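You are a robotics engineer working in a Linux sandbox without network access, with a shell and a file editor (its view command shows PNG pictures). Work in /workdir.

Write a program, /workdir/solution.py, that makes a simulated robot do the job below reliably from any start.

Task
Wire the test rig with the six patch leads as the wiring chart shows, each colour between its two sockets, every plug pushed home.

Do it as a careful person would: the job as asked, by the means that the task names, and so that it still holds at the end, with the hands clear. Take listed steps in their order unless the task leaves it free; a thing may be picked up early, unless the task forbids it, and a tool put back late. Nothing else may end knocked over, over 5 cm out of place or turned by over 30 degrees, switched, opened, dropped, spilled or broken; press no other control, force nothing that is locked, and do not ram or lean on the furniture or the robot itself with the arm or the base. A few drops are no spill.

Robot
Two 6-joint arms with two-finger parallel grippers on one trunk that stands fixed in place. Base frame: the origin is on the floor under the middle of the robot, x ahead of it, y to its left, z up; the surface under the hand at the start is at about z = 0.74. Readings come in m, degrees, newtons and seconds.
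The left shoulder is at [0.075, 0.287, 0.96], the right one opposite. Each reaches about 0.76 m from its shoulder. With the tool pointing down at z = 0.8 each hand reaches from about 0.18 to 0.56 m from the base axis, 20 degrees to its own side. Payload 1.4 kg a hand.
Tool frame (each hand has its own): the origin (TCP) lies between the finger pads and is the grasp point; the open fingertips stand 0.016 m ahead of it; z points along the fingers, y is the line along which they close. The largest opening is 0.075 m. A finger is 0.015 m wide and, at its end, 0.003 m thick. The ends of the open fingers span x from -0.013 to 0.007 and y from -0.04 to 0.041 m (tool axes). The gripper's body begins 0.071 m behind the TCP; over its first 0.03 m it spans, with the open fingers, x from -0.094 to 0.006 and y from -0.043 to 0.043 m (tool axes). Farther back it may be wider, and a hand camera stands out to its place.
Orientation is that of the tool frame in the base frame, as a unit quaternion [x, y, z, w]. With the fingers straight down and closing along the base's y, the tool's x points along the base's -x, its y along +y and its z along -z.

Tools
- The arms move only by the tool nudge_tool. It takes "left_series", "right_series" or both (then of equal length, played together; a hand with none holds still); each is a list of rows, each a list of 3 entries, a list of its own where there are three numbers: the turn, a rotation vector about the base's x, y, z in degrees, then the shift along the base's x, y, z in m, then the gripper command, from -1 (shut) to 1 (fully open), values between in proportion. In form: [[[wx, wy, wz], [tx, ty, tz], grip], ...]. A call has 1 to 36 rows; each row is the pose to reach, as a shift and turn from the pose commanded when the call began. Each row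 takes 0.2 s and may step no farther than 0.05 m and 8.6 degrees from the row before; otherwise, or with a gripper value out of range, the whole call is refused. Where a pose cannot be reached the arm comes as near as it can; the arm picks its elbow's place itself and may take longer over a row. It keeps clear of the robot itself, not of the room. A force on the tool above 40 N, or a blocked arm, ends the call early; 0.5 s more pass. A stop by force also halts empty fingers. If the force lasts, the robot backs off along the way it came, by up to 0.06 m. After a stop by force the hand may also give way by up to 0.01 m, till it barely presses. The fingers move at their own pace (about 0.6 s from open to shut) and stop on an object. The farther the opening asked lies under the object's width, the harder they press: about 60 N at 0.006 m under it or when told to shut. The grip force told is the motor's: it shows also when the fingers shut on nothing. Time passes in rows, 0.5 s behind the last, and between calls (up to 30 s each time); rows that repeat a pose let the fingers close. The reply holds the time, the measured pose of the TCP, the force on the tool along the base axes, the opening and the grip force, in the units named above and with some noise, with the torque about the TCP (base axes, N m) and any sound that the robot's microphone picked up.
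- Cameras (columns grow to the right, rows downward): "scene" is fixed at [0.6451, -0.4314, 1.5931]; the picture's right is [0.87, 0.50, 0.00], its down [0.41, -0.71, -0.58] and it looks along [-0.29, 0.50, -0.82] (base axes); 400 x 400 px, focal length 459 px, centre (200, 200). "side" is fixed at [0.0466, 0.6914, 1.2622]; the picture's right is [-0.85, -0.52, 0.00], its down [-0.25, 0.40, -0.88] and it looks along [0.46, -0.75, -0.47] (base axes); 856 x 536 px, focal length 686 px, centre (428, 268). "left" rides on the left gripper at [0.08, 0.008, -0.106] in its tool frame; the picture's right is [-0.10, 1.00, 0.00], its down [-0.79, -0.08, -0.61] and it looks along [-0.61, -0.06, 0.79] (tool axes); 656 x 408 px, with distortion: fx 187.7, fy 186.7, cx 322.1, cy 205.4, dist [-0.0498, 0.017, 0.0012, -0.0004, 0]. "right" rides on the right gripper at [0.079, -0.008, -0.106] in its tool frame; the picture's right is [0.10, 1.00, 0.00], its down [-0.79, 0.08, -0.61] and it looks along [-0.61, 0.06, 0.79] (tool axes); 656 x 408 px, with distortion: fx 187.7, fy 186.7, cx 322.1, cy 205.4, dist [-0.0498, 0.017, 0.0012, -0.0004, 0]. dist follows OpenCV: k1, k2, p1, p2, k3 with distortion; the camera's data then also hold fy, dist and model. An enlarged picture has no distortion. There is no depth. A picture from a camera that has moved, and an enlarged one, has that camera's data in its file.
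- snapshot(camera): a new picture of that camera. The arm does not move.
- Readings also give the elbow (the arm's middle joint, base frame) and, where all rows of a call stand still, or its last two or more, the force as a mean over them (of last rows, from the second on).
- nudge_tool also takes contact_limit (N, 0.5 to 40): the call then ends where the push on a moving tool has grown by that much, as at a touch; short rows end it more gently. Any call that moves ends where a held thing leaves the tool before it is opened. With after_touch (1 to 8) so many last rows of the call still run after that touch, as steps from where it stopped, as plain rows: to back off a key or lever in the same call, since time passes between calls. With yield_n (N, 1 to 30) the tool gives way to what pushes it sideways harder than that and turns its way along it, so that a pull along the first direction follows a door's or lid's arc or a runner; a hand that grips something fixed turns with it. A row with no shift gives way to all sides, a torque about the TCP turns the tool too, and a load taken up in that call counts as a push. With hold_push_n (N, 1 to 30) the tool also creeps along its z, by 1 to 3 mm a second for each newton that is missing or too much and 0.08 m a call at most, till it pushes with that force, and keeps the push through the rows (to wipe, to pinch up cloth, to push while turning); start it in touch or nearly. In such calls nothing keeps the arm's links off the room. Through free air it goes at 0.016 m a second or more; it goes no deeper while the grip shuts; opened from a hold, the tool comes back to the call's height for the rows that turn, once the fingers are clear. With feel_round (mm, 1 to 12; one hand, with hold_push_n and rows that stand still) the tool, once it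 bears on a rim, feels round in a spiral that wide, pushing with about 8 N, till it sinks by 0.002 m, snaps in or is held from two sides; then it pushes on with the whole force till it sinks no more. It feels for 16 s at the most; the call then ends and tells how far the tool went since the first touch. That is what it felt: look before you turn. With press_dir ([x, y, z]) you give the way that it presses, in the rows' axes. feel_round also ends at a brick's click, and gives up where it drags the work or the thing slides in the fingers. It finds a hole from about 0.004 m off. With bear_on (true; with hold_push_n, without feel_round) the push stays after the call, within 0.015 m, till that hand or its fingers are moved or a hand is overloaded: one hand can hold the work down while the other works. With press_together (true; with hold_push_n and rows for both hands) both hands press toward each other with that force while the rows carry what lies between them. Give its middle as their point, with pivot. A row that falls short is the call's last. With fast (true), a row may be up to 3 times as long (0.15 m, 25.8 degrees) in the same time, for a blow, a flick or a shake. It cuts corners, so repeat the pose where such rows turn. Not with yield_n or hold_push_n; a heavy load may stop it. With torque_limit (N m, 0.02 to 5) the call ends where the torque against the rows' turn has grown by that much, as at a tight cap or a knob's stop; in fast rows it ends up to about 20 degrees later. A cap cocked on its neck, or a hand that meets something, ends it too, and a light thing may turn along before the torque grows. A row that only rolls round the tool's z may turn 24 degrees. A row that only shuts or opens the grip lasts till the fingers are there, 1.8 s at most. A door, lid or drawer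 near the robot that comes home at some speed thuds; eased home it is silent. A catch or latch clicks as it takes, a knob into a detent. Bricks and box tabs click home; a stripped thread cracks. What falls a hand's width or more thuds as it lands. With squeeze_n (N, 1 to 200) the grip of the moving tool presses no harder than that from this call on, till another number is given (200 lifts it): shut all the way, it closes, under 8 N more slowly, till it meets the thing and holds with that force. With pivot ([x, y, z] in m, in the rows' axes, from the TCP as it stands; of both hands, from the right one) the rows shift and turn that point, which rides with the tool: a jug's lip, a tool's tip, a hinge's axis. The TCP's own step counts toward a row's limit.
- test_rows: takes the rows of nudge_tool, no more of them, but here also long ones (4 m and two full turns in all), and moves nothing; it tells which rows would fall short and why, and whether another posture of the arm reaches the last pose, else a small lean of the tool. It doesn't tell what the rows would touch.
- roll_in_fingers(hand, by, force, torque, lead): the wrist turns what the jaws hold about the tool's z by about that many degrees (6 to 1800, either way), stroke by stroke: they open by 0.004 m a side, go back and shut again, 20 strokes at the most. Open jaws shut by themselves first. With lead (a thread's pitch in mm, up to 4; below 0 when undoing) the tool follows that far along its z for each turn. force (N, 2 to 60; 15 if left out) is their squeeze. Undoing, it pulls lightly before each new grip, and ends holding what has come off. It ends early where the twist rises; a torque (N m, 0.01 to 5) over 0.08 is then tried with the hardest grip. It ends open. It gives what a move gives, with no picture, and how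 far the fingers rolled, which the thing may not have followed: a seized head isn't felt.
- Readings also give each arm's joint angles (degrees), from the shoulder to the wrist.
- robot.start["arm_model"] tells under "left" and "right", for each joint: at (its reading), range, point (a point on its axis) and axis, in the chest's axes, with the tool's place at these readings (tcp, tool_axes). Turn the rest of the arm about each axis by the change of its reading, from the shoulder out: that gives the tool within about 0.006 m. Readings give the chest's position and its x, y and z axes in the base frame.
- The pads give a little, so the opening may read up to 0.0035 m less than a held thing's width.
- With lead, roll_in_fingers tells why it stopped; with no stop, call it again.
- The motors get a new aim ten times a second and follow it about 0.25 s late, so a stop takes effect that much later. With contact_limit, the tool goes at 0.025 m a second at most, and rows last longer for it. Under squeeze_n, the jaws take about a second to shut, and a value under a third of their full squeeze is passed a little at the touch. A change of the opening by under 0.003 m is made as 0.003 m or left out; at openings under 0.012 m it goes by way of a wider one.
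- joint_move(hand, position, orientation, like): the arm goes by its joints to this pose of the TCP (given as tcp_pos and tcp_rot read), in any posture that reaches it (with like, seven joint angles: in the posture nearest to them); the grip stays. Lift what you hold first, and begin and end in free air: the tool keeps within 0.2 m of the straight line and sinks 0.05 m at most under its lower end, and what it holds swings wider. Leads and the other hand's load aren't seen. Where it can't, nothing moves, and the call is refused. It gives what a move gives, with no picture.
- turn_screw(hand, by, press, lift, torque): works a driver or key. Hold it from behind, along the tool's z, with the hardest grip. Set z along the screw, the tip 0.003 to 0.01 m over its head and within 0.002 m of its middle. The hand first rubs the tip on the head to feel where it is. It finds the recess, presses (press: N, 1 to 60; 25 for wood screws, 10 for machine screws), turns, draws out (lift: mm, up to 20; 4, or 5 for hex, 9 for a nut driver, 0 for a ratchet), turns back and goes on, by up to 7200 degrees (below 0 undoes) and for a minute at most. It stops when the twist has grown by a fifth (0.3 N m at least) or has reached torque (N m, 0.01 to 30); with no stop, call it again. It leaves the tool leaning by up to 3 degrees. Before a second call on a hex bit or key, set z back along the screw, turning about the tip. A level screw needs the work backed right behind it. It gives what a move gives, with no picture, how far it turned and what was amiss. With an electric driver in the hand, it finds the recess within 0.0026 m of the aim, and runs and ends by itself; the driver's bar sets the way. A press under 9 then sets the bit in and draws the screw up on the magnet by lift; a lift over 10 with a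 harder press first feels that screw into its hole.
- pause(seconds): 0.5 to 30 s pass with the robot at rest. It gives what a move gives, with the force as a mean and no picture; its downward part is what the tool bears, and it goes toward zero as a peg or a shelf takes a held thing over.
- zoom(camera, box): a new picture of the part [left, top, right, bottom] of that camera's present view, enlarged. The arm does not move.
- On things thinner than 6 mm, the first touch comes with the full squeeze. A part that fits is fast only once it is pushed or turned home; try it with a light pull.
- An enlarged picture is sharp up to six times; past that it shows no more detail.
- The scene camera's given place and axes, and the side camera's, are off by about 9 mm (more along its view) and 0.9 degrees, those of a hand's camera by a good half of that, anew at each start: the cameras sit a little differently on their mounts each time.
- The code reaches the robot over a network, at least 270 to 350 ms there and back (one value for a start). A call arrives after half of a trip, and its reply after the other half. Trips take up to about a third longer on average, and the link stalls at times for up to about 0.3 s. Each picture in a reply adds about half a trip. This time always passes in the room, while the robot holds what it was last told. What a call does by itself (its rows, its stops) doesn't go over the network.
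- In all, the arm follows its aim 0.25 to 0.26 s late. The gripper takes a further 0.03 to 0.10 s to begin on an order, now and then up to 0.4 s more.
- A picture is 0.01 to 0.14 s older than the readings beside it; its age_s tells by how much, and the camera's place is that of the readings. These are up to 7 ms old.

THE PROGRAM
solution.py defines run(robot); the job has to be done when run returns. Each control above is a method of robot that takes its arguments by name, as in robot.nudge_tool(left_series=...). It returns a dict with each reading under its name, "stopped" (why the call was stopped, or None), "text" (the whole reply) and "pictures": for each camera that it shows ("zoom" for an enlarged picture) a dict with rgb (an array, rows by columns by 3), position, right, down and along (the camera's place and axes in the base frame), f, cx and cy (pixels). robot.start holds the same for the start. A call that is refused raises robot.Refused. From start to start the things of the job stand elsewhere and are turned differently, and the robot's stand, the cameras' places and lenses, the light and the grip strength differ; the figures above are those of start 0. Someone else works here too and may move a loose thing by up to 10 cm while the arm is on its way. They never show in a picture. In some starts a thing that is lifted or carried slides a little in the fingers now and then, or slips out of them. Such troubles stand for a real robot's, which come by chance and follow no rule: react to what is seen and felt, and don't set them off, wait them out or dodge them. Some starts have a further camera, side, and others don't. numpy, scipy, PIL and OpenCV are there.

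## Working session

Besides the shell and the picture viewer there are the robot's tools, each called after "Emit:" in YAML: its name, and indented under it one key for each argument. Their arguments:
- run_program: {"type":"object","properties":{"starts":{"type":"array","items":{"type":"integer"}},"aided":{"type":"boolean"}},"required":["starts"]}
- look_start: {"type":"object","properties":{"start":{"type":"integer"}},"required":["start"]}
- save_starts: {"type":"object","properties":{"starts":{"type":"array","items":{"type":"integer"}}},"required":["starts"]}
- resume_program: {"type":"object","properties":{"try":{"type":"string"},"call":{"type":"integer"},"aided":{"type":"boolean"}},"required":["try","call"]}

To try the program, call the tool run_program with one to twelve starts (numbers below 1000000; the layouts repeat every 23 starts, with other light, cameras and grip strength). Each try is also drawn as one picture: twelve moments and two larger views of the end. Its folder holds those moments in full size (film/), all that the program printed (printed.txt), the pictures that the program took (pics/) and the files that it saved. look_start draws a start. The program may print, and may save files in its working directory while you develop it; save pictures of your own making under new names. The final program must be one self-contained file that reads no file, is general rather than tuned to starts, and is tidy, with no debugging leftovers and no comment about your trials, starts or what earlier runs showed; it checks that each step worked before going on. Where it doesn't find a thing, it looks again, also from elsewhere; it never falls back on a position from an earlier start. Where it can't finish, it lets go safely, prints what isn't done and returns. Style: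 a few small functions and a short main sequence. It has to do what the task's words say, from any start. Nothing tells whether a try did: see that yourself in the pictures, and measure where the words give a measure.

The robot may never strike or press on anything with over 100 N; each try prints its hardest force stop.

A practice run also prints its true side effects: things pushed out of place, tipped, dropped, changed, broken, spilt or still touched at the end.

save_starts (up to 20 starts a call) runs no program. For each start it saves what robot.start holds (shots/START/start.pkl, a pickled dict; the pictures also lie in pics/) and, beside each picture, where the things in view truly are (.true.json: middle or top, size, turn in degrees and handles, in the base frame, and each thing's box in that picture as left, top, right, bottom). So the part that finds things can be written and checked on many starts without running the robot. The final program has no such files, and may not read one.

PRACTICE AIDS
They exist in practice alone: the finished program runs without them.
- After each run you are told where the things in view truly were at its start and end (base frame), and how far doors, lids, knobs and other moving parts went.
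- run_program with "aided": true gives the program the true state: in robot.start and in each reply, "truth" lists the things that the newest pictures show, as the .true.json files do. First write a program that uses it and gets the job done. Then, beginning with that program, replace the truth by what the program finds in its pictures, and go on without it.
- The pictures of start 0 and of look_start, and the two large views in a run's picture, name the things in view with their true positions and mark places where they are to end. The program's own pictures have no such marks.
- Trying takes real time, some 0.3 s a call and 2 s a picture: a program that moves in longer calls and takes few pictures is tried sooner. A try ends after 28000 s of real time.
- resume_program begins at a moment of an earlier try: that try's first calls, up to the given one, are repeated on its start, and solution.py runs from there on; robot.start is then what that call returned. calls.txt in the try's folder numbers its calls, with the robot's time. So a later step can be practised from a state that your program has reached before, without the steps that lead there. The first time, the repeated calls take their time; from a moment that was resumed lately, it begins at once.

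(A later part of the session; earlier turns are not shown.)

```bash
cd /workdir && cat dev/p3.py
```

```text
# ---------------------------------------------------------------- finding loose plugs and picking them up

# A lying plug's axis passes through this point of the tool, so far behind the body's front.
PAD, REAR_GRIP = np.array([0.001, 0.0, 0.0105]), 0.0245
HOVER = 0.06 * Z

# How far apart a lead's plugs may be held with its cable still slack.
SLACK_REACH = 0.2


class Setback(Exception):
    """A step did not work."""


class NoPlug(Setback):
    """No loose plug lies where a hand can take it."""


class Blocked(NoPlug):
    """Another loose lead would be lifted along with the plug."""

    def __init__(self, by):
        super().__init__(f"the {by} lead lies in the way")
        self.by = by


def require(condition, otherwise):
    if not condition:
        raise Setback(otherwise)


def slant(way):
    """How many degrees a direction in the tool's axes points from the fingers toward the camera's side."""
    return np.degrees(np.arctan2(way[..., 0], way[..., 2]))


def look_round(bench, name, spot):
    """A wide picture of the table round a spot, from the named hand if the spot is on its side."""
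    name = name if spot[1] * SIDE[name] > -0.1 else OTHER[name]
    yaw, lean = choices(range(120, 241, 15), range(-30, 16, 5))
    places, rots = looking_at(spot, leaning(yaw, lean), 0.32)
    best = np.argmin(bench.strain(name, places, rots, gap=0.08) + abs(lean - 10) / 200 + abs(yaw - 180) / 1000)
    bench.bring(name, (places[best], rots[best]))
    return bench.look(name, spot, 0.16)


def loose_plugs(bench, view, colour, spot, half):
    """What looks like a plug of this colour round the spot and is not one that stands in a socket."""
    standing = [view.at_level(bench.socket(socket) + 0.015 * Z, spot[2]) for socket, each in bench.wired.items()
                if each == colour]
    return [(match, middle, way) for match, middle, way in lying_plugs(view, colour, spot, half)
            if all(distance(middle, each) > 0.02 for each in standing) and bench.to_rig(middle)[0] < CHART_FOOT + 0.06]


def table_spots(bench):
    return [bench.on_table((x, bench.rig[1] / 2 + y)) for y in (0.0, -0.26, 0.28) for x in (0.3, 0.52)]


def survey_table(bench):
    """Notes where each lead's plugs lie and which way they point; two side by side count for more."""
    best = {}
    for spot in table_spots(bench):
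        view = look_round(bench, "left" if spot[1] > 0 else "right", spot)
        for colour in COLOURS:
            plugs = loose_plugs(bench, view, colour, spot, 0.2)[:4]
            for match, middle, way in plugs:
                score = match + sum(each - 0.6 for each, other, other_way in plugs
                                    if each > 0.6 and 0 < distance(middle, other) < 0.05 and abs(way @ other_way) > 0.8)
                if score > best.get(colour, 0):
                    best[colour], bench.lying[colour] = score, (middle, way)
    log({c: (round(best[c], 2), m[:2].round(3).tolist()) for c, (m, w) in bench.lying.items()})  #D


def regrippable(way):
    """Whether a plug that points this way in the fingers leaves its front free for the other hand."""
    return abs(slant(way) - 18) < 83


def best_grasp(bench, name, front, way):
    """The strain and the pose of the best hold on a lying plug's rear."""
    about, lean, roll = choices((0, 180), range(-35, 16, 5), (0, -12, 12))
    rots = turn(np.outer(roll, way)) @ leaning(np.degrees(np.arctan2(way[1], way[0])) + about, lean)
    places, chart = front - REAR_GRIP * way - rots @ PAD, max(CHART_FOOT, bench.to_rig(front)[0] + 0.01)
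    cost = (np.maximum(bench.strain(name, places, rots, gap=0.008, chart=chart),
                       bench.strain(name, places + HOVER, rots, chart=chart))
            + abs(lean) / 400 + abs(roll) / 100 + 0.5 * ~regrippable(way @ rots))
    return cost.min(), (places[cost.argmin()], rots[cost.argmin()])


def locate(bench, views, colour, near):
    """A loose plug's front and direction from two close views, or None; it may lie raised or tilted."""
    fronts, ways, doubt = [], [], []
    rise, tilt, slide, flip = (each[:, None] for each in choices(np.arange(-4, 56, 2) / 1000, range(-20, 71, 10),
                                                                 np.arange(-6, 7, 2) / 1000, (1, -1)))
    for view in views:
        for _, middle, way in loose_plugs(bench, view, colour, near, 0.07)[:2]:
            ways.append(turn(tilt * flip * unit(np.cross(way, middle - view.place))) @ way * flip)
            fronts.append(view.at_level(middle, middle[2] + rise) + (BODY_LENGTH / 2 + slide) * ways[-1])
            doubt.append((abs(rise) * 2 + abs(tilt) / 500 + 3 * distance(middle, near))[:, 0])
    if not fronts:
        return None

    def on_the_table(front, way):
        return 0.7 * np.arcsinh([(front[2] - near[2]) / 0.001, way[2] / 0.05])

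    seen = [likeness(view, colour) for view in views]
    TRUTH['colour'] = colour  #D
    front, way, match, end = fit_plug(views, seen, *map(np.concatenate, (fronts, ways, doubt)), on_the_table)
    log('  located', front, way, 'up', front[2] - near[2], match, end)  #D
    return (front, way) if match > 0.62 and end > 0.3 and front[2] > near[2] - 0.006 else None


def in_the_way(views, other, front, way):
    """Whether a lead of the other colour lies over this plug, or so close beside its rear that it would be gripped too.

    The pin's metal cannot be told from a white or a black cable."""
    behind = np.arange(0.001 if other in ("white", "black") else -PIN_LENGTH, PROFILE[-1, 0], 0.001)
    spine = front - np.outer(behind, way) + np.outer(np.interp(behind, *PROFILE.T, left=0.002) + 0.001, Z)
    flanks = front - REAR_GRIP * way + grid(-0.003 * Z, 0.008, 0.0125, 0.0005) @ axes(way, Z).T

    def found(view, points, width):
        return cv2.erode(np.nan_to_num(view.sample(likeness(view, other), points)), np.ones((1, width))).max(axis=1).mean()

    TRUTH['way'] = found(views[0], spine[None], 2), found(views[-1], spine[None], 2), found(views[-1], flanks, 5)  #D
    if max(TRUTH['way']) > 0.4: log('  in the way', other, np.array(TRUTH['way']))  #D
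    return min(found(view, spine[None], 2) for view in views) > 0.55 or found(views[-1], flanks, 5) > 0.55


def look_closely(bench, name, middle, way):
    """Two close views, from different sides, of what seems a plug."""
    bench.arms[name].opening = OPEN
    place, rot = best_grasp(bench, name, middle + BODY_LENGTH / 2 * way, way)[1]
    asides, views = place + HOVER + np.outer((0.07, -0.07), rot[:, 1]), []
    for viewpoint in (asides[bench.strain(name, asides, np.array([rot, rot]), 30, 0.06).argmin()], place + HOVER):
        bench.bring(name, (viewpoint, rot))
        views.append(bench.look(name, middle, 0.055))
    return views


def pick(bench, name, front, way):
    """Picks a lying plug up by its rear."""
    arm = bench.arms[name]
    place, rot = best_grasp(bench, name, front, way)[1]
    if np.linalg.norm(turn_between(arm.pose()[1], rot)) > 20 or distance(arm.pose()[0], place + HOVER) > 0.025:
        bench.travel(**{name: (place + HOVER, rot)})
    error = bench.settle(name, (place + 0.014 * Z, rot), 0.002)
    require(error < 0.005, "the hand does not get to the plug")
    bench.move(name, (place, rot), 0.005)
    bench.grip(name, SHUT)
    log('  shut', bench.reply['time'], name, slant(way @ rot), error, (arm.pose()[0] - place) * 1000, arm.width)  #D
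    place, rot = arm.pose()
    arm.plug = (front - place) @ rot * [1, 0, 1], unit(way @ rot * [1, 0, 1])
    if not arm.holds():
        bench.grip(name, OPEN)
    bench.shift(name, HOVER)
    require(arm.holds(), "the fingers missed the plug")


def candidates(bench, name, colour, spot, last):
    """What looks like a loose plug round the spot, as (hand, middle, direction), the easiest to take first."""
    options = []
    for match, middle, way in loose_plugs(bench, look_round(bench, name, spot), colour, spot, 0.2)[:5]:
        costs = {hand: best_grasp(bench, hand, middle + BODY_LENGTH / 2 * way, way)[0] for hand in SIDE}
        hand = min(SIDE, key=lambda hand: costs[hand] + 0.6 * (hand != name))
        if match > 0.6: log('  option', np.float64(match), middle[:2], way[:2].round(2), hand, costs[hand])  #D
        tries = sum(distance(middle, each) < 0.015 for each in bench.tried)
        if match > 0.6 and costs[hand] < 1 and tries < 2:
            options.append((costs[hand] + 0.3 * (hand != name) + 0.5 * tries - 3 * match + distance(middle, last)
                            + 2 * abs(bench.to_rig(middle)[1] - RIG_MIDDLE[1]) + bench.variety(), hand, middle, way))
    return [option[1:] for option in sorted(options, key=lambda option: option[0])]


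def fetch(bench, name, colour, spots):
    """Looks round these spots for a loose plug and picks it up, with the named hand if it reaches; tells the hand."""
    bench.tried.clear()
    for spot in spots:
        blockers = []
        for hand, middle, way in candidates(bench, name, colour, spot, spots[0])[:2]:
            bench.tried.append(middle)
            views = look_closely(bench, hand, middle, way)
            plug = locate(bench, views, colour, middle)
            if plug and best_grasp(bench, hand, *plug)[0] < 1:
                bench.lying[colour] = bench.on_table(plug[0]), plug[1]
                others = [other for other in bench.lying if other != colour and in_the_way(views, other, *plug)]
                if not others or bench.blocked.count(colour) >= 2:
                    pick(bench, hand, *plug)
                    return hand
                blockers += others
        if blockers:
            bench.blocked.append(colour)
            raise Blocked(blockers[0])
    raise NoPlug("no loose plug lies within reach")


# ---------------------------------------------------------------- laying leads out

def forward_hands():
    """Many tool axes with the fingers pointing ahead and more or less down."""
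    yaw, pitch, roll = (each[:, None] for each in choices(range(-40, 41, 10), range(105, 161, 9), range(-170, 181, 10)))
    return turn(yaw * Z) @ turn(pitch * Y) @ turn(roll * Z)


def before_rig(bench, y, gap=0.135):
    """A spot on the strip of table between the robot and the rig, this far from the near sockets."""
    return bench.on_table((max(bench.rig[0] - gap, 0.265), y))


def crowding(bench, colour, spot):
    """0 for a spot well away from the other loose leads, and 1 for one on them."""
    gaps = [distance(spot, middle - behind * way) for other, (middle, way) in bench.lying.items() if other != colour
            for behind in (-0.02, 0.0, 0.04, 0.08, 0.12, 0.16)]
    return max(0, 1 - min(gaps, default=1) / 0.12)


def hanging(bench, name, spot, way):
    """The cost and the pose of the hand that hangs the held lead over this spot, its cable leaving the hand this way."""
    arm, rots = bench.arms[name], forward_hands()
    rears = rots @ -arm.plug[1]
    places = spot + 0.36 * Z - 0.065 * rears - rots @ (arm.plug[0] - REAR_GRIP * arm.plug[1])
    cost = (bench.strain(name, places, rots) + 0.3 * (1 - rears @ way)
            + 0.05 * np.linalg.norm(rots - arm.pose()[1], axis=(1, 2)))
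    return cost.min(), (places[cost.argmin()], rots[cost.argmin()])


def lay_out(bench, name, colour, spot, way):
    """Lifts the held lead till it hangs free, and sets its other plug down on this spot, to point this way."""
    arm = bench.arms[name]
    strain, lifted = hanging(bench, name, before_rig(bench, arm.pose()[0][1]), way)
    _, pose = hanging(bench, name, spot, way)
    log('  lay out', name, spot[:2], way[:2], _, pose[0], pose[1] @ -arm.plug[1], pose[1][:, 0])  #D
    if strain < 0.8 and distance(lifted[0], pose[0]) > 0.1:
        bench.bring(name, lifted)
    bench.bring(name, pose)
    bench.shift(name, -0.05 * Z, 0.012)
    scene(bench, spot + 0.12 * Z, 0.3)  #D
    bench.lying[colour] = spot, way
    require(arm.holds(), "the plug slipped out")


def lay_down(bench, name, colour, taker, near):
    """Lays the held plug on the table before the rig, near this y, where the taker can pick it up."""
    arm, options = bench.arms[name], []
    front, way = arm.plug
    lean = np.clip(np.sign(slant(way)) * 90 - slant(way), -35, 15)
    for y, yaw in itertools.product(near + np.arange(-0.12, 0.121, 0.03), range(75, 286, 15)):
        spot, rot = before_rig(bench, y), leaning(yaw, lean)
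        lowest = min((rot @ point)[2] for point in (front + PIN_LENGTH * way + 0.004 * Z @ rot, front, PAD))
        place = spot - rot @ (front - 0.015 * way) * [1, 1, 0] - (lowest - 0.002) * Z
        lying = unit(rot @ way * [1, 1, 0])
        cost = (bench.strain(name, place, rot, gap=0.015) + bench.strain(name, place + HOVER, rot) + 3 * abs(y - near)
                + best_grasp(bench, taker, spot + 0.015 * lying, lying)[0] + 0.5 * crowding(bench, colour, spot)
                + 0.1 * np.linalg.norm(rot - arm.pose()[1]) + 0.3 * abs(lying[0]) + bench.variety())
        options.append((cost, (spot, lying), place, rot))
    _, bench.lying[colour], place, rot = min(options, key=lambda option: option[0])
    log('  lay down', name, _, *bench.lying[colour])  #D
    bench.bring(name, (place + HOVER, rot))
    bench.move(name, (place, rot), 0.015)
    bench.grip(name, OPEN)
    bench.shift(name, HOVER)


# ---------------------------------------------------------------- turning a plug in the fingers

def end_on(degrees):
    """The hold for plugging in, with this slant: the body's front and the pin's direction in the tool's axes."""
    way = turn(np.multiply.outer(degrees, Y)) @ Z
    return np.array([0.001, 0.0, 0.016]) + 0.013 * way, way


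def measure_held(arm, colour, views, expected, twists):
    """Finds from views, given in the tool's axes, how the plug lies in the fingers, if they show its front.

    A white plug looks grey in the hand's shade, so it is told by the colour that its middle has in each view."""
    front, way = expected
    grip, across = front - 0.02 * way, np.cross(Y, way)
    twist, slide, shift = choices(twists, range(-10, 11), range(-5, 6))
    ways = turn(np.outer(twist, Y)) @ way
    fronts = grip + (0.02 + slide[:, None] / 1000) * ways + np.outer(shift / 1000, across)
    middle = front - np.outer(np.linspace(0.003, 0.015, 9), way)
    seen = [likeness_to(view, middle) if colour == "white" else likeness(view, colour) for view in views]

    def as_expected(found, found_way):
        moved = 1000 * (found - 0.02 * found_way - grip)
        return [150 * found[1], 1000 * found_way[1], np.arcsinh(moved @ across), 0.3 * np.arcsinh(moved @ way),
                np.arcsinh(20 * found_way @ across)]

    TRUTH['colour'] = colour  #D
    doubt = abs(twist) / 150 + abs(slide) / 60 + abs(shift) / 40
    *plug, _, end = fit_plug(views, seen, fronts, ways, doubt, as_expected)
    log('  held', (plug[0] - front) * 1000, 'slant', round(slant(way), 1), round(slant(plug[1]), 1), _, end); TRUTH['held'] = (*plug, _, end)  #D
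    if end > 0.3:
        arm.plug = plug


def look_at_held(bench, name, camera):
    """A picture of the plug in the named hand, in that hand's axes."""
    arm = bench.arms[name]
    return bench.look(camera, carried(arm.plug[0], *arm.pose())[0], 0.04).relative(*arm.pose())


def vise(pose, plug, side):
    """The helping hand's pose that grips, from this side, the front of a plug held by a hand at this pose."""
    front, way = plug
    rot = axes(-way, unit(side * (Y - way * way[..., 1:2])))
    return pose[0] + (pose[1] @ (front - rot @ [-0.002, 0.0, 0.011])[..., None])[..., 0], pose[1] @ rot


def backed(pose, length):
    return pose[0] - length * pose[1][..., 2], pose[1]


def meeting(bench, name, hold, anchor):
    """A pose for the holding hand at which the other can take the plug and turn it, and the side it comes from.

    It lies within the cable's reach of the anchor, the top of the lead's first plug."""
    def remoteness(spot):
        return 4 * distance(spot, anchor - 0.15 * X + 0.06 * Z) + 15 * max(distance(spot, anchor) - SLACK_REACH, 0)

    arm, helper, rots = bench.arms[name], bench.arms[OTHER[name]], forward_hands()
    spots = np.column_stack(choices(np.arange(0.28, 0.47, 0.03), np.arange(-0.2, 0.21, 0.04), (0.87, 0.9)))
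    best = (np.inf,)
    for spot in sorted(spots, key=remoteness):
        if remoteness(spot) > best[0]:
            break
        for side in (1, -1):
            pose = spot + 0 * rots[:, 0], rots
            grips = [vise(pose, plug, side) for plug in (arm.plug, hold)]
            margin = np.min([arm.margin(*pose)]
                            + [helper.margin(*backed(grip, back)) for grip in grips for back in (0, 0.05)], axis=0)
            keep = np.argsort(-margin)[:80]
            gap = np.min([bench.clearance(places[keep], turns[keep]) for places, turns in [pose] + grips], axis=0)
            cost = (np.maximum(1 - margin[keep] / 15, 0) ** 2 + np.maximum(1 - gap / 0.07, 0) ** 2) * 3 + remoteness(spot)
            best = min(best, (cost.min(), (spot, rots[keep[cost.argmin()]]), side), key=lambda option: option[0])
    log('  meeting', best[0], anchor, best[1][0], best[1][1][:, 2], best[2])  #D
    return best[1:]


def rolling(pose, start, hold, side, count):
    """The helping hand's poses that turn a plug about its rear from one hold to another."""
    parts = np.arange(1, count + 1)[:, None] / count
    ways = turn(parts * (slant(hold[1]) - slant(start[1])) * Y) @ start[1]
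    rears = (1 - parts) * (start[0] - 0.025 * start[1]) + parts * (hold[0] - 0.025 * hold[1])
    return vise(pose, (rears + (0.025 + 0.006 * np.sin(np.pi * parts)) * ways, ways), side)


def regrip(bench, name, colour, hold, anchor):
    """The other hand holds the plug by its front and turns it, so that this hand can take it end-on."""
    arm, helper = bench.arms[name], bench.arms[OTHER[name]]
    pose, side = meeting(bench, name, hold, anchor)
    helper.opening = OPEN
    bench.bring(name, pose)
    bench.travel(**{helper.name: backed(vise(pose, arm.plug, side), 0.05)})
    require(arm.holds(), "the plug slipped out")
    views = [look_at_held(bench, name, camera) for camera in SIDE]
    measure_held(arm, colour, views, arm.plug, range(-32, 33, 4))
    error = bench.settle(helper.name, vise(arm.pose(), arm.plug, side))
    require(error < 0.005, "the helping hand does not get to the plug")
    helper.plug = (carried(arm.plug[0], *arm.pose())[0] - helper.pose()[0]) @ helper.pose()[1] * [1, 0, 1], -X
    bench.grip(helper.name, SHUT)
    log('  vise', bench.reply['time'], error, helper.plug[0], helper.width); scene(bench, pose[0], 0.3)  #D
    require(helper.holds(), "the helping hand missed the plug")
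    bench.grip(name, 0.028)
    bench.follow({helper.name: functools.partial(rolling, arm.pose(), arm.plug, hold, side)}, 10)
    rot = vise(arm.pose(), hold, side)[1]
    error = bench.settle(helper.name, (carried(hold[0], *arm.pose())[0] - rot @ helper.plug[0], rot))
    require(error < 0.008, "the plug does not get back between the fingers")
    arm.plug = (carried(helper.plug[0], *helper.pose())[0] - arm.pose()[0]) @ arm.pose()[1] * [1, 0, 1], hold[1]
    bench.grip(name, SHUT)
    log('  regrip', bench.reply['time'], error, (arm.plug[0] - hold[0]) * 1000, arm.width)  #D
    require(arm.holds(), "the plug was missed in changing the grip")
    bench.grip(helper.name, OPEN)
    bench.move(helper.name, backed(helper.pose(), 0.05))


# ---------------------------------------------------------------- plugging in

# The pushes (N) that set a pin in and send a plug home, the later ones with a rocking of the plug (degrees).
FIRST_PUSH = 11
PUSHES = [(22, 0 * Z), (27, 0 * Z)] + [(force, size * heading(angle)) for force, size in ((30, 2), (33, 4))
                                       for angle in (0, 180, 90, 270, 45, 225, 135, 315)]
CLEAR_RING = 0.78
SEARCHED = grid(np.zeros(3), 0.005, 0.005, 0.0005).reshape(-1, 3)


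def stance(bench, name, socket):
    """The cost, the plug's slant and the hand's heading for plugging into this socket with this hand."""
    hole = bench.socket(socket)
    degrees, yaw = choices(range(20, 46, 5), range(110, 251, 10))
    rots = leaning(yaw, -degrees)
    places = hole - (rots @ end_on(degrees)[0][..., None])[..., 0]
    facing = np.degrees(np.arctan2(*(hole - arm_base(name))[1::-1])) + 180
    cost = (bench.strain(name, places, rots, gap=0.006) + 2 * bench.strain(name, places + 0.08 * Z, rots, 14)
            + (degrees - 20) / 60 + abs(yaw - facing) / 300 + abs(yaw - 180 - bench.rig[3]) / 600
            + bench.variety(len(yaw)) / 2)
    return cost.min(), degrees[cost.argmin()], yaw[cost.argmin()]


def upright(arm, yaw, tips, rocked=0 * Z):
    """The tool's poses that have the held plug upright with its pin's tip at these points."""
    front, way = arm.plug
    rot = turn(rocked) @ leaning(yaw, -slant(way))
    return tips - rot @ (front + PIN_LENGTH * way), rot + 0 * tips[..., None]


def pin_tip(arm):
    """Where the held plug's tip is, allowing for what the gears give under a push."""
    place, rot = arm.pose_at(arm.reading - GEAR_GIVE * (arm.command - arm.reading) / MOTOR_GIVE)
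    return place + rot @ (arm.plug[0] + PIN_LENGTH * arm.plug[1])


def push(bench, name, yaw, tip, force, rocked=0 * Z):
    """Presses the held plug down so that it bears with this force once its tip has got to this point."""
    arm = bench.arms[name]
    joints = arm.joints_for(*upright(arm, yaw, tip, rocked))
    command = joints + levers(name, joints, tip, -force * Z) * (MOTOR_GIVE + GEAR_GIVE)
    rows = int(abs(command - arm.command).max() / 1.2) + 3
    bench.play({name: list(np.linspace(arm.command, command, rows)[1:]) + [command] * 2})
    log('  push', bench.reply['time'], force, rocked[:2].round(), (pin_tip(arm) - tip) @ turn(yaw * Z) * 1000, bench.reply[name + '_force'], arm.width)  #D
    return pin_tip(arm)


def sight_socket(bench, view, socket):
    """Where a socket is as this view shows it, going by its own ring or a clearer one near it."""
    hole = bench.socket(socket)
    best, shift = 0.72, 0 * Z
    for place in map(bench.socket, SOCKETS.keys() - bench.wired.keys()):
        if distance(place, hole) < 0.07:
            ring, match = ring_middle(view, place)
            if match - 2 * distance(place, hole) > best:
                best, shift = match - 2 * distance(place, hole), ring - place
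    log('  ring', shift * 1000, best)  #D
    return hole + shift


def next_aim(misses):
    """Where beside its seen place the hole most likely is, after the pin missed it at these offsets."""
    chance = (1 + (np.linalg.norm(SEARCHED, axis=1) / 0.002) ** 2) ** -3
    for miss in misses:
        chance *= 1 - 0.9 * np.exp(-(distance(SEARCHED, miss) / 0.0015) ** 2)
    return SEARCHED[chance.argmax()]


def rake(bench, name, yaw, hole):
    """Leads the pin's tip in a spiral round the hole, as far out as there is room, to push cables aside.

    The spiral rises outward, so that the tip does not catch on the box's edge."""
    arm, angles = bench.arms[name], np.arange(0, 901, 20)
    radii = np.outer(np.linspace(0.008, 0.026, 10), np.minimum(angles / 600, 1))[..., None]
    tips = hole + radii * heading(yaw + angles) + 0.6 * (radii - 0.01).clip(0) * Z
    free = bench.strain(name, *upright(arm, yaw, tips), margin=3, gap=0.004) < 0.1
    tips = tips[free.cumprod(axis=0).sum(axis=0).clip(1) - 1, range(len(angles))]
    bench.move(name, upright(arm, yaw, hole), 0.004)
    bench.play({name: arm.commands(*upright(arm, yaw, tips))})
    log('  rake', bench.reply['time'], (distance(tips[-18::2], hole) * 1000).round(), (pin_tip(arm) - tips[-1]) * 1000, bench.reply[name + '_force'])  #D
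    bench.move(name, upright(arm, yaw, hole + 0.004 * Z), 0.01)


def line_up(bench, name, colour, socket, yaw, sight, clear):
    """Measures the plug in the fingers and the socket before it, which it rakes unless it is clear; tells the hole."""
    arm, hole = bench.arms[name], bench.socket(socket)
    for raked in (False, True):
        require(arm.holds(), "the plug slipped out")
        first = look_at_held(bench, name, name)
        bench.move(name, upright(arm, yaw, hole - 0.008 * sight + 0.01 * Z), 0.012)
        view = bench.look(name, hole + 0.005 * Z, 0.05)
        measure_held(arm, colour, [first, view.relative(*arm.pose())], end_on(slant(arm.plug[1])), (0,))
        hole = sight_socket(bench, view, socket)
        log('  own ring', ring_middle(view, hole)[1])  #D
        if raked or clear and ring_middle(view, hole)[1] > CLEAR_RING:
            return hole
        rake(bench, name, yaw, hole)


def enter(bench, name, colour, socket, yaw, clear):
    """Sets the held plug's pin into the socket and tells where the hole is.

    The pin comes in along the camera's line of sight, so that a misjudged distance does not matter."""
    arm, hole, misses, drift = bench.arms[name], bench.socket(socket), [], 0 * Z
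    sight = hole - carried(arm.mount[0], *upright(arm, yaw, hole))[0]
    sight /= -sight[2]
    for attempt in range(12):
        if attempt % 4 == 0:
            hole = line_up(bench, name, colour, socket, yaw, sight, clear)
        aim = hole + next_aim(misses) - drift
        bench.move(name, upright(arm, yaw, aim - 0.008 * sight), 0.004)
        bench.play({name: arm.commands(*upright(arm, yaw, aim + np.outer(np.linspace(-0.0065, 0.003, 7), sight)))})
        tip = carried(arm.plug[0] + PIN_LENGTH * arm.plug[1], *arm.pose())[0]
        landed = tip + (tip[2] - hole[2]) * sight
        log('  down', attempt, (aim + drift - hole) @ turn(yaw * Z) * 1000, (landed - hole) @ turn(yaw * Z) * 1000, (tip[2] - hole[2]) * 1000)  #D
        require(arm.holds(), "the plug slipped out")
        tip = push(bench, name, yaw, np.r_[(tip + aim)[:2] / 2, hole[2] - 0.006], FIRST_PUSH)
        if tip[2] < hole[2] - 0.004:
            log('  in', attempt, (tip - hole) @ turn(yaw * Z) * 1000)  #D
            return np.r_[tip[:2], hole[2]]
        misses.append(landed - hole)
        drift += 0.6 * np.clip(landed - aim - drift, -0.003, 0.003)
    raise Setback("the pin did not find the socket")


def press_home(bench, name, yaw, hole):
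    """Pushes the held plug, whose pin is in the hole, till it snaps home and once more; tells whether it did."""
    home = False
    for force, rocked in PUSHES:
        home = bench.heard("snap")
        push(bench, name, yaw, hole - 0.015 * Z, force, rocked * (not home))
        if home:
            break
    push(bench, name, yaw, hole - 0.0135 * Z, 2)
    return bench.heard("snap") or home


def withdraw(bench, name):
    """Draws a hand that is just over the plugs farther up and back, out of any loop of cable round its fingers."""
    bench.shift(name, 0.08 * unit(Z - bench.arms[name].pose()[1][:, 2]), 0.015)


def release(bench, name):
    bench.grip(name, OPEN)
    bench.shift(name, 0.08 * Z, 0.02)
    withdraw(bench, name)


def pull_out(bench, name, yaw, hole):
    """Pulls the held plug out of the hole, no harder than it takes; tells whether it came out."""
    for force in range(6, 37, 3):
        if push(bench, name, yaw, hole - 0.012 * Z, -force)[2] > hole[2] - 0.002:
            bench.move(name, upright(bench.arms[name], yaw, hole + HOVER))
            return bench.heard("pop") or bench.arms[name].holds()
    push(bench, name, yaw, hole - 0.0135 * Z, 0)
    release(bench, name)
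    return False


def take_standing(bench, name, socket):
    """Shuts the fingers end-on on the plug that stands in this socket; tells the hand's heading."""
    arm, tip = bench.arms[name], bench.socket(socket) - PIN_LENGTH * Z
    _, degrees, yaw = stance(bench, name, socket)
    arm.plug, arm.opening = end_on(degrees), OPEN
    bench.bring(name, upright(arm, yaw, tip + 0.08 * Z))
    bench.settle(name, upright(arm, yaw, tip + 0.03 * Z))
    bench.settle(name, upright(arm, yaw, tip))
    bench.grip(name, SHUT)
    return yaw


def leave_seated(bench, name, hole):
    """Lets go of a plug that is home and draws back; tells whether some view of it shows no cable under it."""
    def flush():
        view = bench.look(name, hole + 0.008 * Z, 0.04)
        SHOT[0] += 1; dump('r%03d.pkl' % SHOT[0], [view], hole, None, dict(colour=TRUTH['colour']))  #D
        return sits_flush(view, hole)

    bench.grip(name, OPEN)
    seen = flush()
    for offset in (0.08 * Z, 0.05 * SIDE[name] * Y - 0.02 * X, -0.1 * SIDE[name] * Y):
        bench.shift(name, offset, 0.02)
        seen = seen or flush()
        if seen:
            break
    withdraw(bench, name)
    return seen
```

```bash
cd /workdir && cat dev/p4.py
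```

```text
# ---------------------------------------------------------------- the job

# The wiring chart: each lead's two sockets, the one in the near row first.
WIRING = {
    "yellow": ("video", "monitor video"), "black": ("0 V", "supply -"), "white": ("left", "speaker left"),
    "blue": ("right", "speaker right"), "orange": ("5 V", "ammeter out"), "red": ("ammeter in", "supply +"),
}


def hand_for(bench, colour):
    """The hand that best reaches both of a lead's sockets; the side on which the lead lies breaks a tie."""
    side = bench.lying.get(colour, (X,))[0][1]
    costs = {name: max(stance(bench, name, socket)[0] for socket in WIRING[colour]) for name in SIDE}
    return min(SIDE, key=lambda name: costs[name] - 0.3 * side * SIDE[name])


def seated(bench, colour):
    return [socket for socket in WIRING[colour] if socket in bench.wired]


def landing(bench, name, colour, socket):
    """Where a lead's free plug is to lie, and pointing which way, while the other one goes into this socket."""
    hole, options = bench.on_table(bench.socket(socket)), []
    for aside in (-0.12, -0.08, -0.04, 0.04, 0.08, 0.12):
        spot = before_rig(bench, hole[1] + aside, 0.16)
        way = unit(spot - hole)
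        options.append((hanging(bench, name, spot, way)[0] + best_grasp(bench, name, spot, way)[0] + bench.variety()
                        + 0.5 * crowding(bench, colour, spot) + 2 * abs(abs(aside) - 0.08), spot, way))
    return min(options, key=lambda option: option[0])[1:]


def take(bench, name, colour):
    """Gets a loose plug of this lead into the named hand, by way of the other one or a better place if need be."""
    anchored, y = seated(bench, colour), bench.socket(WIRING[colour][0])[1]
    for _ in range(3):
        last = bench.lying.get(colour, table_spots(bench)[:1])[0]
        spots = [before_rig(bench, y + aside) for aside in (-0.13, 0.13)] if anchored else table_spots(bench)
        hand = fetch(bench, name, colour, [last] + sorted(spots, key=lambda spot: distance(spot, last)))
        usable = hand == name and regrippable(bench.arms[hand].plug[1])
        if not anchored:
            away = Y * (SIDE[hand] if bench.arms[hand].pose()[0][1] * SIDE[hand] > y * SIDE[hand] else -SIDE[hand])
            lay_out(bench, hand, colour, before_rig(bench, y if usable else 0.0, 0.12) + 0.1 * away, away)
        if usable:
            return
        lay_down(bench, hand, colour, name, y if anchored else 0.08 * SIDE[name])
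    raise NoPlug("the plug cannot be taken in the right way")


def draw_out(bench, name, yaw, anchor):
    """Carries the held plug some way from its anchored twin, so that their cable comes to lie differently."""
    arm = bench.arms[name]
    places, rots = upright(arm, yaw, anchor + SLACK_REACH * unit(heading(np.arange(0, 360, 30)) + 1.3 * Z) - 0.06 * Z)
    best = np.argmin(3 * bench.strain(name, places, rots) + bench.dice.random(len(places)))
    log('  draw out', places[best] - anchor)  #D
    bench.bring(name, (places[best], rots[best]))


def approach(bench, name, colour, socket, yaw, again):
    """Brings the held plug over the socket, with the rest of its lead laid out."""
    twins = seated(bench, colour)
    if not twins:
        lay_out(bench, name, colour, *landing(bench, name, colour, socket))
    elif again:
        draw_out(bench, name, yaw, bench.socket(*twins) + STANDING_PLUG * Z)
    bench.bring(name, upright(bench.arms[name], yaw, bench.socket(socket) + (HOVER if twins else 0.03 * (Z - X))))


def unplug(bench, name, socket, yaw):
    """Pulls the held plug out of its socket; tells whether it came out."""
    if not pull_out(bench, name, yaw, bench.socket(socket)):
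        return False
    del bench.wired[socket]
    require(bench.arms[name].holds(), "the plug slipped out")
    return True


def plug_in(bench, name, colour, socket, yaw):
    """Pushes the held plug home in the socket, and does it over while a cable seems to be caught under it."""
    for attempt in range(4):
        log('== again', bench.reply['time'], socket) if attempt else 0  #D
        approach(bench, name, colour, socket, yaw, again=attempt > 0)
        bench.heard("snap")
        hole = enter(bench, name, colour, socket, yaw, clear=attempt == 0)
        bench.wired[socket] = colour
        if press_home(bench, name, yaw, hole):
            if leave_seated(bench, name, hole):
                return
            if attempt == 3:
                break
            yaw = take_standing(bench, name, socket)
        if not unplug(bench, name, socket, yaw):
            break
    require(socket in bench.wired, "the plug does not snap home")
    print(f"The plug in {socket} holds, but a cable may be caught under it.")


def plug_anew(bench, name, socket):
    """Pulls a seated plug out and plugs it in again."""
    colour, yaw = bench.wired[socket], take_standing(bench, name, socket)
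    log('== again', bench.reply['time'], socket, 'anew')  #D
    require(unplug(bench, name, socket, yaw), "the plug does not come out")
    plug_in(bench, name, colour, socket, yaw)


def connect(bench, name, colour, socket):
    """Puts a loose plug of this colour into the socket."""
    _, degrees, yaw = stance(bench, name, socket)
    log('==', bench.reply['time'], colour, socket, name, _, degrees, yaw, bench.socket(socket))  #D
    take(bench, name, colour)
    regrip(bench, name, colour, end_on(degrees), bench.socket([*seated(bench, colour), socket][0]) + STANDING_PLUG * Z)
    plug_in(bench, name, colour, socket, yaw)
    scene(bench, bench.socket(socket) - 0.06 * X, 0.25); save(bench, socket)  #D


def press_again(bench):
    """Feels for a plug that has come loose, the latest first, and presses it home or counts its socket as open."""
    for socket, colour in reversed(list(bench.wired.items())):
        name, hole = hand_for(bench, colour), bench.socket(socket)
        yaw = take_standing(bench, name, socket)
        if bench.arms[name].holds():
            push(bench, name, yaw, hole - 0.015 * Z, 30)
            push(bench, name, yaw, hole - 0.0135 * Z, 2)
        else:
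            del bench.wired[socket]
        release(bench, name)
        if bench.heard("snap") or socket not in bench.wired:
            return


def inspect(bench):
    """Looks at the rig with each hand for plugs that have come out, and feels for one that was only heard to."""
    views = [look_round(bench, name, bench.from_rig(RIG_MIDDLE + 0.05 * SIDE[name] * Y)) for name in SIDE]
    empty = [socket for socket in bench.wired
             if any(ring_middle(view, bench.socket(socket))[1] > CLEAR_RING for view in views)]
    log('INSPECT', empty, [[round(float(ring_middle(view, bench.socket(s))[1]), 2) for s in SOCKETS] for view in views])  #D
    for socket in empty:
        del bench.wired[socket]
    if bench.heard("pop") and not empty:
        press_again(bench)


def let_go(bench, taker, colour):
    """After a setback: frees the hands, laying down what one of them holds."""
    holders = sorted((name for name, arm in bench.arms.items() if arm.holds()), key=lambda name: name != taker)[:1]
    bench.rest()
    for name, arm in bench.arms.items():
        if name not in holders and not is_parked(arm):
            bench.grip(name, OPEN)
            bench.move(name, backed(arm.pose(), 0.04))
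    for name in holders:
        bench.shift(name, 0.04 * Z, 0.01)
        lay_down(bench, name, colour, taker, bench.socket(WIRING[colour][0])[1])


def wire(bench, colour):
    """Connects what is open of a lead, starting afresh after each setback and laying it out anew if that is no help."""
    name, stuck = hand_for(bench, colour), False
    for bench.setbacks in range(8):
        try:
            if stuck and len(seated(bench, colour)) == 1:
                plug_anew(bench, name, *seated(bench, colour))
            for socket in WIRING[colour]:
                if socket not in bench.wired:
                    connect(bench, name, colour, socket)
            if "pop" in bench.sounds:
                inspect(bench)
            require(len(seated(bench, colour)) == 2, "a plug has come out again")
            bench.lying.pop(colour, None)
            return
        except Setback as setback:
            print(f"{colour} lead: {setback}")
            log('SETBACK', bench.reply['time'], setback); scene(bench, bench.from_rig(-0.08 * X), 0.3)  #D
            stuck = isinstance(setback, NoPlug) or bench.setbacks % 4 == 3
            let_go(bench, name, colour)
            if isinstance(setback, Blocked) and not seated(bench, colour) and setback.by not in bench.blocked:
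                wire(bench, setback.by)


def wire_all(bench):
    """Wires the leads, looks the rig over and takes the hands away; goes over it again while something is amiss."""
    for _ in range(3):
        for colour in WIRING:
            wire(bench, colour)
        inspect(bench)
        bench.travel(**{name: parked(name) for name in SIDE})
        if len(bench.wired) == len(SOCKETS) and "pop" not in bench.sounds:
            return


def run(robot):
    bench = Bench(robot)
    if find_rig(bench):
        survey_rig(bench)
        survey_table(bench)
        save(bench, 'surveyed')  #D
        wire_all(bench)
    left_open = [socket for socket in SOCKETS if socket not in bench.wired]
    print("Not done, no plug is home in: " + ", ".join(left_open) if left_open else "All twelve plugs are home.")
```

```bash
cd /workdir && sed -n 280,345p runs/042_start6910/log.txt | cut -c1-210
```

```text
  push 1227.6 11 [0.0, 0.0] [-1.2198, -0.6108, -3.2082] [3.0, -1.2, 8.9] 0.0105
  in 0 [-1.6901, -0.8384, -9.2082]
NOTE 1229.8 None ['heard: snap']
  push 1229.8 22 [0.0, 0.0] [0.791, 0.0169, 0.7941] [-1.1, 0.6, 22.4] 0.0105
  push 1231.6 27 [0.0, 0.0] [4.2719, -0.7114, -3.2468] [2.5, -0.7, 27.3] 0.0105
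  push 1234.5 2 [0.0, 0.0] [0.768, 0.3025, -2.5855] [0.0, -0.5, 1.3] 0.0105
  rim 1.0 0.8
STATE 643 ammeter in
== 1240.4 red supply + left 0.0359 20 170 [0.527, 0.1674, 0.7749]
  option 0.8751 [0.343, 0.0861] [-0.98, -0.17] left 0.0125
  located [0.3297, 0.0825, 0.7463] [-0.958, -0.2159, -0.1886] up 0.0015 0.9061 0.5
  shut 1259.6 left 89.1314 [0.0009] [-0.2619, 1.2409, -0.789] 0.0106
  meeting 0.5114 [0.463, 0.1676, 0.8209] [0.28, 0.16, 0.9] [0.2745, -0.2304, -0.9336] -1
  held [-2.7567, 0.2167, 2.9167] slant 89.1 92.1 0.5709 0.5
  vise 1278.6 [0.0011] [-0.0003, -0.0, 0.0091] 0.0103
  regrip 1288.8 [0.0067] [6.0717, 0.0, -0.6824] 0.0105
  held [3.1013, -0.3597, 6.6636] slant 20.0 20.7 0.6333 1.0
  ring [-0.5956, 0.0341, 0.0] 0.8723
  own ring 0.8755999803543091
  down 0 [0.0, 0.0, 0.0] [-1.4583, 1.623, 0.0] -2.8373
  push 1310.7 11 [0.0, 0.0] [-2.0484, 0.9681, 2.0581] [5.0, -1.1, 12.6] 0.0105
  down 1 [0.0, 0.0, 0.0] [0.3588, -1.6885, 0.0] -2.6894
  push 1317.2 11 [0.0, 0.0] [-1.7504, -0.669, 2.1814] [2.8, -1.6, 11.7] 0.0105
  down 2 [0.0, 0.0, 0.0] [2.457, 0.3237, 0.0] -4.0627
  push 1323.7 11 [0.0, 0.0] [-2.0187, -0.7303, 2.0323] [4.2, -0.8, 11.6] 0.0105
  down 3 [0.0, 0.0, 0.0] [1.0681, -0.4802, 0.0] -4.023
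  push 1330.1 11 [0.0, 0.0] [-1.6918, -0.4462, 1.8368] [2.3, -1.0, 11.9] 0.0105
  in 3 [-3.4174, -0.6258, -4.1632]
  push 1332.6 22 [0.0, 0.0] [2.0472, -0.6316, 10.7606] [0.5, -0.6, 25.4] 0.0105
  push 1334.4 27 [0.0, 0.0] [4.1701, -0.5814, 7.155] [0.0, -1.3, 30.6] 0.0105
  push 1336.2 30 [2.0, 0.0] [4.4432, 0.652, 7.3067] [-2.5, 2.3, 33.5] 0.0105
  push 1338.0 30 [-2.0, 0.0] [4.0936, -2.0563, 7.5165] [3.1, -1.0, 34.2] 0.0105
  push 1340.4 30 [0.0, 2.0] [4.521, -0.2793, 6.9861] [-2.9, 0.6, 32.4] 0.0105
  push 1343.3 30 [-0.0, -2.0] [3.9832, 0.6136, 7.679] [2.8, -0.5, 34.5] 0.0105
  push 1346.1 30 [1.0, 1.0] [4.4646, 0.8969, 7.2282] [-3.2, 2.0, 32.8] 0.0105
  push 1348.9 30 [-1.0, -1.0] [3.713, -1.7574, 7.5739] [2.7, -1.9, 34.1] 0.0105
  push 1351.3 30 [-1.0, 1.0] [3.9792, -1.6527, 7.0903] [-4.1, 0.1, 33.1] 0.0105
  push 1353.5 30 [1.0, -1.0] [4.057, 1.0327, 7.5518] [2.9, 0.4, 33.6] 0.0105
  push 1355.8 33 [4.0, 0.0] [4.4311, 0.5521, 7.5473] [-1.9, 3.3, 34.9] 0.0105
  push 1358.0 33 [-4.0, 0.0] [2.8968, -2.0235, 8.1704] [2.4, -1.7, 37.6] 0.0105
NOTE 1360.5 stopped in row 9 (left hand): the force on the tool passed its limit at 83 N (the readings are from after the stop); the commanded pose is now the measured one ['stopped in row 9 (left hand): the fo
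  push 1362.6 33 [0.0, 4.0] [-20.4993, -0.3557, -18.2945] [0.6, -0.8, 0.7] 0.0105
  push 1367.5 33 [-0.0, -4.0] [-24.7585, -1.0386, -14.9115] [11.3, -1.3, 22.6] 0.0105
  push 1371.7 33 [3.0, 3.0] [-17.3971, -1.0862, -19.642] [1.5, 2.2, 24.1] 0.0105
  push 1375.7 33 [-3.0, -3.0] [-25.0172, -3.9666, -14.8102] [8.9, -4.3, 22.8] 0.0105
  push 1379.2 33 [-3.0, 3.0] [-17.9408, -3.7891, -20.7801] [1.5, -2.0, 23.5] 0.0105
  push 1382.0 33 [3.0, -3.0] [-22.6651, -1.4123, -15.6325] [10.2, 1.1, 23.5] 0.0105
  push 1385.2 2 [0.0, 0.0] [13.4588, -1.0662, -18.4833] [-1.8, 0.7, -1.9] 0.0105
  push 1387.2 -6 [0.0, 0.0] [-14.5043, 1.8563, 12.7036] [-0.4, -0.2, -2.1] 0.0105
== again 1388.9 supply +
  draw out [-0.0042, -0.1208, 0.1502]
  held [0.7138, -0.8826, 1.5108] slant 20.7 20.9 0.172 0.5
  ring [0.0, 0.0, 0.0] 0.72
  own ring 0.6407999992370605
  rake 1409.8 [26.0, 28.0, 28.0, 28.0, 28.0, 28.0, 10.0, 14.0, 28.0] [-0.5295, 2.3941, -1.1134] [-3.9, 1.6, -0.8]
  held [0.6627, -0.8679, 1.4117] slant 20.9 21.0 0.1612 0.5
  ring [0.0, 0.0, 0.0] 0.72
  own ring 0.6067000031471252
  down 0 [0.0, 0.0, 0.0] [-0.1823, -1.2018, 0.0] -3.3113
  push 1419.8 11 [0.0, 0.0] [20.9878, -2.0419, -21.6041] [3.1, -0.7, 6.8] 0.0105
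  in 0 [19.3387, -2.5285, -27.6041]
  push 1423.0 22 [0.0, 0.0] [-0.2774, -0.6833, -12.0133] [5.0, -0.5, 16.3] 0.0106
  push 1424.9 27 [0.0, 0.0] [-0.7141, -0.5918, -11.1596] [3.7, -0.9, 21.9] 0.0106
  push 1426.7 30 [2.0, 0.0] [0.5021, -0.2034, -13.036] [2.4, 1.6, 23.6] 0.0105
  push 1428.5 30 [-2.0, 0.0] [-1.0783, -2.9822, -11.5839] [5.9, -2.0, 24.0] 0.0106
  push 1430.8 30 [0.0, 2.0] [0.9973, -1.766, -13.5062] [-0.6, -0.2, 23.8] 0.0106
```

```bash
cd /workdir && sed -n 322,343p dev/p1.py; cat dev/p2.py | head -170
```

```text
        strain, limits, path = self.command - at - lead, (np.minimum(lead, -band), np.maximum(lead, band)), []
        for k, joints in enumerate(way):
            lead, at = np.clip(lead + 5 * (joints - at), *limits), joints
            path.append(joints + lead + strain * max(0, 1 - 2 * (k + 1) / len(way)))
        return path

    def finger_parts(self):
        """The corners of blocks that make up the fingers."""
        inner = self.width / 2 - 0.0003
        return carried(np.array([[(x, side * y, z) for z, back, thick in FINGER[k:k + 2] for x in (0.006, back)
                                  for y in (inner, inner + thick)] for side in (1, -1) for k in range(3)]), *self.pose())

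    def view(self, picture):
        """The picture with the camera's true pose; the camera's given pose serves as a new reading."""
        camera = View(picture)
        rot = camera.rot @ self.mount[1].T
        self.reading = inverse_kinematics(self.name, camera.place - rot @ self.mount[0], rot)
        return View(picture, *self.camera(self.loaded(self.reading), self.errors))

    def holds(self):
        """Whether the fingers are shut on a plug's body."""
        return self.opening == SHUT and 0.008 < self.width < 0.0135


# ---------------------------------------------------------------- seeing plugs

# A plug: its pin, and its radius at distances behind the body's front, up to where the cable leaves it.
PIN_LENGTH, PLUG_RADIUS, BODY_LENGTH = 0.016, 0.0059, 0.03
PROFILE = np.array([[0.0, PLUG_RADIUS], [0.027, PLUG_RADIUS], [0.031, 0.0033], [0.037, 0.0022], [0.046, 0.002]])

# Places (mm behind the body's front and beside its axis) that tell a plug's rear from its front, with their weights.
TAIL = np.array([(33, 0, 0.2), (36, 0, 0.2), (40, 0, 0.2), (45, 0, 0.2), (49, 0, 0.2), (36, 5, -0.15), (36, -5, -0.15),
                 (-5, 0, -0.15), (-10, 0, -0.15), (-19, 0, -0.2), (-23, 0, -0.2)]) * [0.001, 0.001, 1]

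# The leads' colours: for hue (degrees), saturation and brightness (as a share of the table's), the values at
# which a pixel begins to count, counts fully, still counts fully, and counts no more.
ANY, LIT = (-1000, -999, 999, 1000), (0.17, 0.33, 9, 10)
COLOURS = {
    "red": ((-30, -20, 8, 16), (0.4, 0.65, 2, 3), LIT),
    "orange": ((12, 18, 34, 40), (0.5, 0.78, 2, 3), LIT),
    "yellow": ((36, 42, 64, 72), (0.4, 0.7, 2, 3), LIT),
    "blue": ((195, 208, 245, 255), (0.35, 0.6, 2, 3), LIT),
    "white": (ANY, (-2, -1, 0.09, 0.2), (0.55, 1.0, 9, 10)),
    "black": (ANY, (-2, -1, 0.5, 0.8), (-2, -1, 0.33, 0.72)),
}

# By how much, in logarithms, the tint and the shade may vary over one plug; and the table's range of colour.
TINT, SHADE = 0.08, 0.55
TABLE_COLOUR = ((25, 0.13, 70), (50, 0.35, 300))


def blurred_hsv(view):
    return cv2.cvtColor(cv2.GaussianBlur(np.float32(view.rgb), (0, 0), 0.8), cv2.COLOR_RGB2HSV)


def unhidden(view, image):
    """The image with unknown values where a finger is in the way."""
    image = np.float32(image)
    for finger in view.fingers:
        cv2.fillConvexPoly(image, finger, np.nan)
    return image


def likeness(view, colour):
    """From 0 to 1, how much each pixel has this lead's colour."""
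    hsv = blurred_hsv(view)
    table = np.median(np.r_[hsv[cv2.inRange(hsv, *TABLE_COLOUR) > 0, 2], [150] * 2000])
    channels = (hsv[..., 0] + 60) % 360 - 60, hsv[..., 1], hsv[..., 2] / table
    return unhidden(view, np.min([np.interp(c, ends, (0, 1, 1, 0)) for c, ends in zip(channels, COLOURS[colour])], axis=0))


def likeness_to(view, points):
    """From 0 to 1, how much each pixel has the tint and shade that the picture shows at these points."""
    logs = np.log(cv2.GaussianBlur(np.float32(view.rgb), (0, 0), 1.2) + 10)
    gaps = logs - np.median(view.sample(logs, points[None], 0)[0], axis=0)
    shade = gaps.mean(axis=2)
    return unhidden(view, np.exp(-(distance(gaps, shade[..., None]) / TINT) ** 2 - (shade / SHADE) ** 2))


def plug_match(coloured, crowded, degrees, step):
    """At each point of a picture from above, how much it looks like a plug's middle with the pin toward this heading."""
    points = grid(np.zeros(3), 0.04, 0.04, step)
    behind, aside = BODY_LENGTH / 2 - points @ heading(degrees), abs(points @ heading(degrees + 90))
    near = (behind > -0.024) & (behind < PROFILE[-1, 0]) & (aside < PLUG_RADIUS + 0.005)
    inside = (behind > 0) & (aside < np.interp(behind, *PROFILE.T) + 0.0003)
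    shape = near * (inside - inside[near].mean()) / inside[near].std()
    mean, square, product, crowd = (cv2.filter2D(image, -1, np.float32(kernel / near.sum())) for image, kernel in (
        (coloured, near), (coloured ** 2, near), (coloured, shape), (crowded, near & ~inside)))
    return product / np.sqrt(square - mean * mean + 0.008) - crowd


def lying_plugs(view, colour, middle, half):
    """What looks like a plug lying on the table round this point, as (match, body's middle, pin's direction), best first."""
    step, angles = 0.0015, np.arange(0, 360, 10)
    points = grid(middle, half, half, step)
    seen = view.sample(likeness(view, colour), points)
    off_table = view.sample(np.float32(cv2.inRange(blurred_hsv(view), *TABLE_COLOUR) == 0), points)
    crowded = np.where(np.isnan(seen), 0.6, 0.25 * off_table)
    matches = np.array([plug_match(np.nan_to_num(seen), crowded, angle, step) for angle in angles])
    best = matches.max(axis=0)
    peaks = np.argwhere((best == cv2.dilate(best, np.ones((13, 13)))) & (best > 0.5))
    return sorted(((best[i, j], points[i, j], heading(angles[matches[:, i, j].argmax()])) for i, j in peaks),
                  key=lambda found: -found[0])


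def outline(fronts, ways, eye):
    """Points on the outline of a plug's body as seen from the eye, the last eight on its front, and their normals."""
    toward = unit(eye - fronts)
    aside, facing = unit(np.cross(ways, toward)), dot(ways, toward)[..., None]
    onward, outward = np.cross(toward, aside), -np.sign(facing) * np.cross(aside, ways)
    pairs = [(fronts - behind * ways + PLUG_RADIUS * side, side)
             for side in (aside, -aside) for behind in np.linspace(0.002, 0.025, 12)]
    pairs += [(fronts + PLUG_RADIUS * (np.cos(angle) * outward + np.sin(angle) * aside),
               unit(np.cos(angle) * onward + abs(facing) * np.sin(angle) * aside))
              for angle in np.radians([-50, -42, -34, -26, 26, 34, 42, 50])]
    return [np.stack(column, axis=-2) for column in zip(*pairs)]


def body_match(view, seen, fronts, ways):
    """For many guesses of a plug's pose, up to 1, how well the colour lies inside the outline and not outside."""
    points, normals = outline(fronts, ways, view.place)
    inside, outside = (view.sample(seen, points + gap * normals) for gap in (-0.0013, 0.0013))
    match = np.nan_to_num(np.where(np.isnan(outside), np.minimum(2 * inside - 1, 0), 1.3 * inside - outside - 0.3))
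    tail = view.sample(seen, fronts[:, None] - TAIL[:, :1] * ways[:, None] + TAIL[:, 1:2] * normals[:, :1])
    return 0.5 * match[:, :-8].mean(axis=1) + 0.25 * match[:, -8:].mean(axis=1) + 0.25 * np.nan_to_num(tail) @ TAIL[:, 2]


def edges(view, seen, points, normals, reach):
    """Planes through the camera and the colour's edge near each point, and how sharp each edge is."""
    offsets = np.arange(-reach - 0.0008, reach + 0.00081, 0.0001)
    rows = view.sample(seen, points[:, None] + offsets[:, None] * normals[:, None])
    drop = np.nan_to_num(np.lib.stride_tricks.sliding_window_view(rows, 17, axis=1) @ np.sign(np.arange(8, -9, -1)) / 8)
    found = points + offsets[8:-8][drop.argmax(axis=1), None] * normals
    rays = unit(found - view.place)
    return normals - rays * dot(normals, rays)[:, None], np.clip(3 * drop.max(axis=1) - 0.6, 0, 1)


def fit_plug(views, seen, fronts, ways, doubt, known):
    """The plug's front and direction that fit the views, how well it matches, and the share of its front's edge found.

    It starts from the best of many guesses, each with its doubt; known(front, way) gives further misfits in mm."""
    def match(fronts, ways):
        return np.mean([body_match(view, image, fronts, ways) for view, image in zip(views, seen)], axis=0)

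    best = np.argmax(match(fronts, ways) - doubt)
    front, way = fronts[best], ways[best]
    for reach in (0.0025, 0.0015, 0.001):
        found = [edges(view, image, *outline(front, way, view.place), reach) for view, image in zip(views, seen)]
        planes, sharp = map(np.array, zip(*found))

        def gaps(values):
            return 1000 * dot(planes, [outline(values[:3], unit(values[3:]), view.place)[0] - view.place for view in views])

        def misfit(values):
            return np.r_[(np.arcsinh(3 * gaps(values)) / 3 * sharp).ravel(), known(values[:3], unit(values[3:])),
                         20 * (values - np.r_[front, 0.03 * way])]

        values = least_squares(misfit, np.r_[front, 0.03 * way], method="lm", max_nfev=100).x
        front, way = values[:3], unit(values[3:])
    overlay(views, seen, front, way, TRUTH['colour'])  #D
    return front, way, match(front[None], way[None])[0], ((abs(gaps(values)) < 0.6) & (sharp > 0.3))[:, -8:].mean()


def sits_flush(view, hole):
    """Whether the view shows a socket's white rim along the near side of a plug's foot, and no gap above that rim."""
    toward = heading(np.degrees(np.arctan2(*(view.place - hole)[1::-1])) + np.arange(-90, 91, 10))
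    grey = np.log(cv2.GaussianBlur(np.float32(view.rgb).min(axis=2), (0, 0), 1) + 10)

    def contrast(points, offset):
        return view.sample(grey, points - offset, 0) - view.sample(grey, points + offset, 0)

    middles, heights = grid(hole, 0.008, 0.008, 0.0002).reshape(-1, 1, 3), np.arange(0.0006, 0.0061, 0.0002)
    rims = contrast(middles + 0.007 * toward, 0.0004 * toward)
    best = np.argmax((np.tanh(8 * rims) + np.tanh(2 * rims)).mean(axis=1))
    feet = contrast(middles[best] + PLUG_RADIUS * toward[3:-3] + heights[:, None, None] * Z, 0.0005 * Z)
    shown, height = np.tanh(8 * rims[best]).mean(), heights[abs(np.median(feet, axis=1)).clip(0.08).argmax()]
    log('  rim', round(float(shown), 2), round(height * 1000, 1)); TRUTH['rim'] = (shown, height * 1000)  #D
    return shown > 0.85 and height < 0.0015
```

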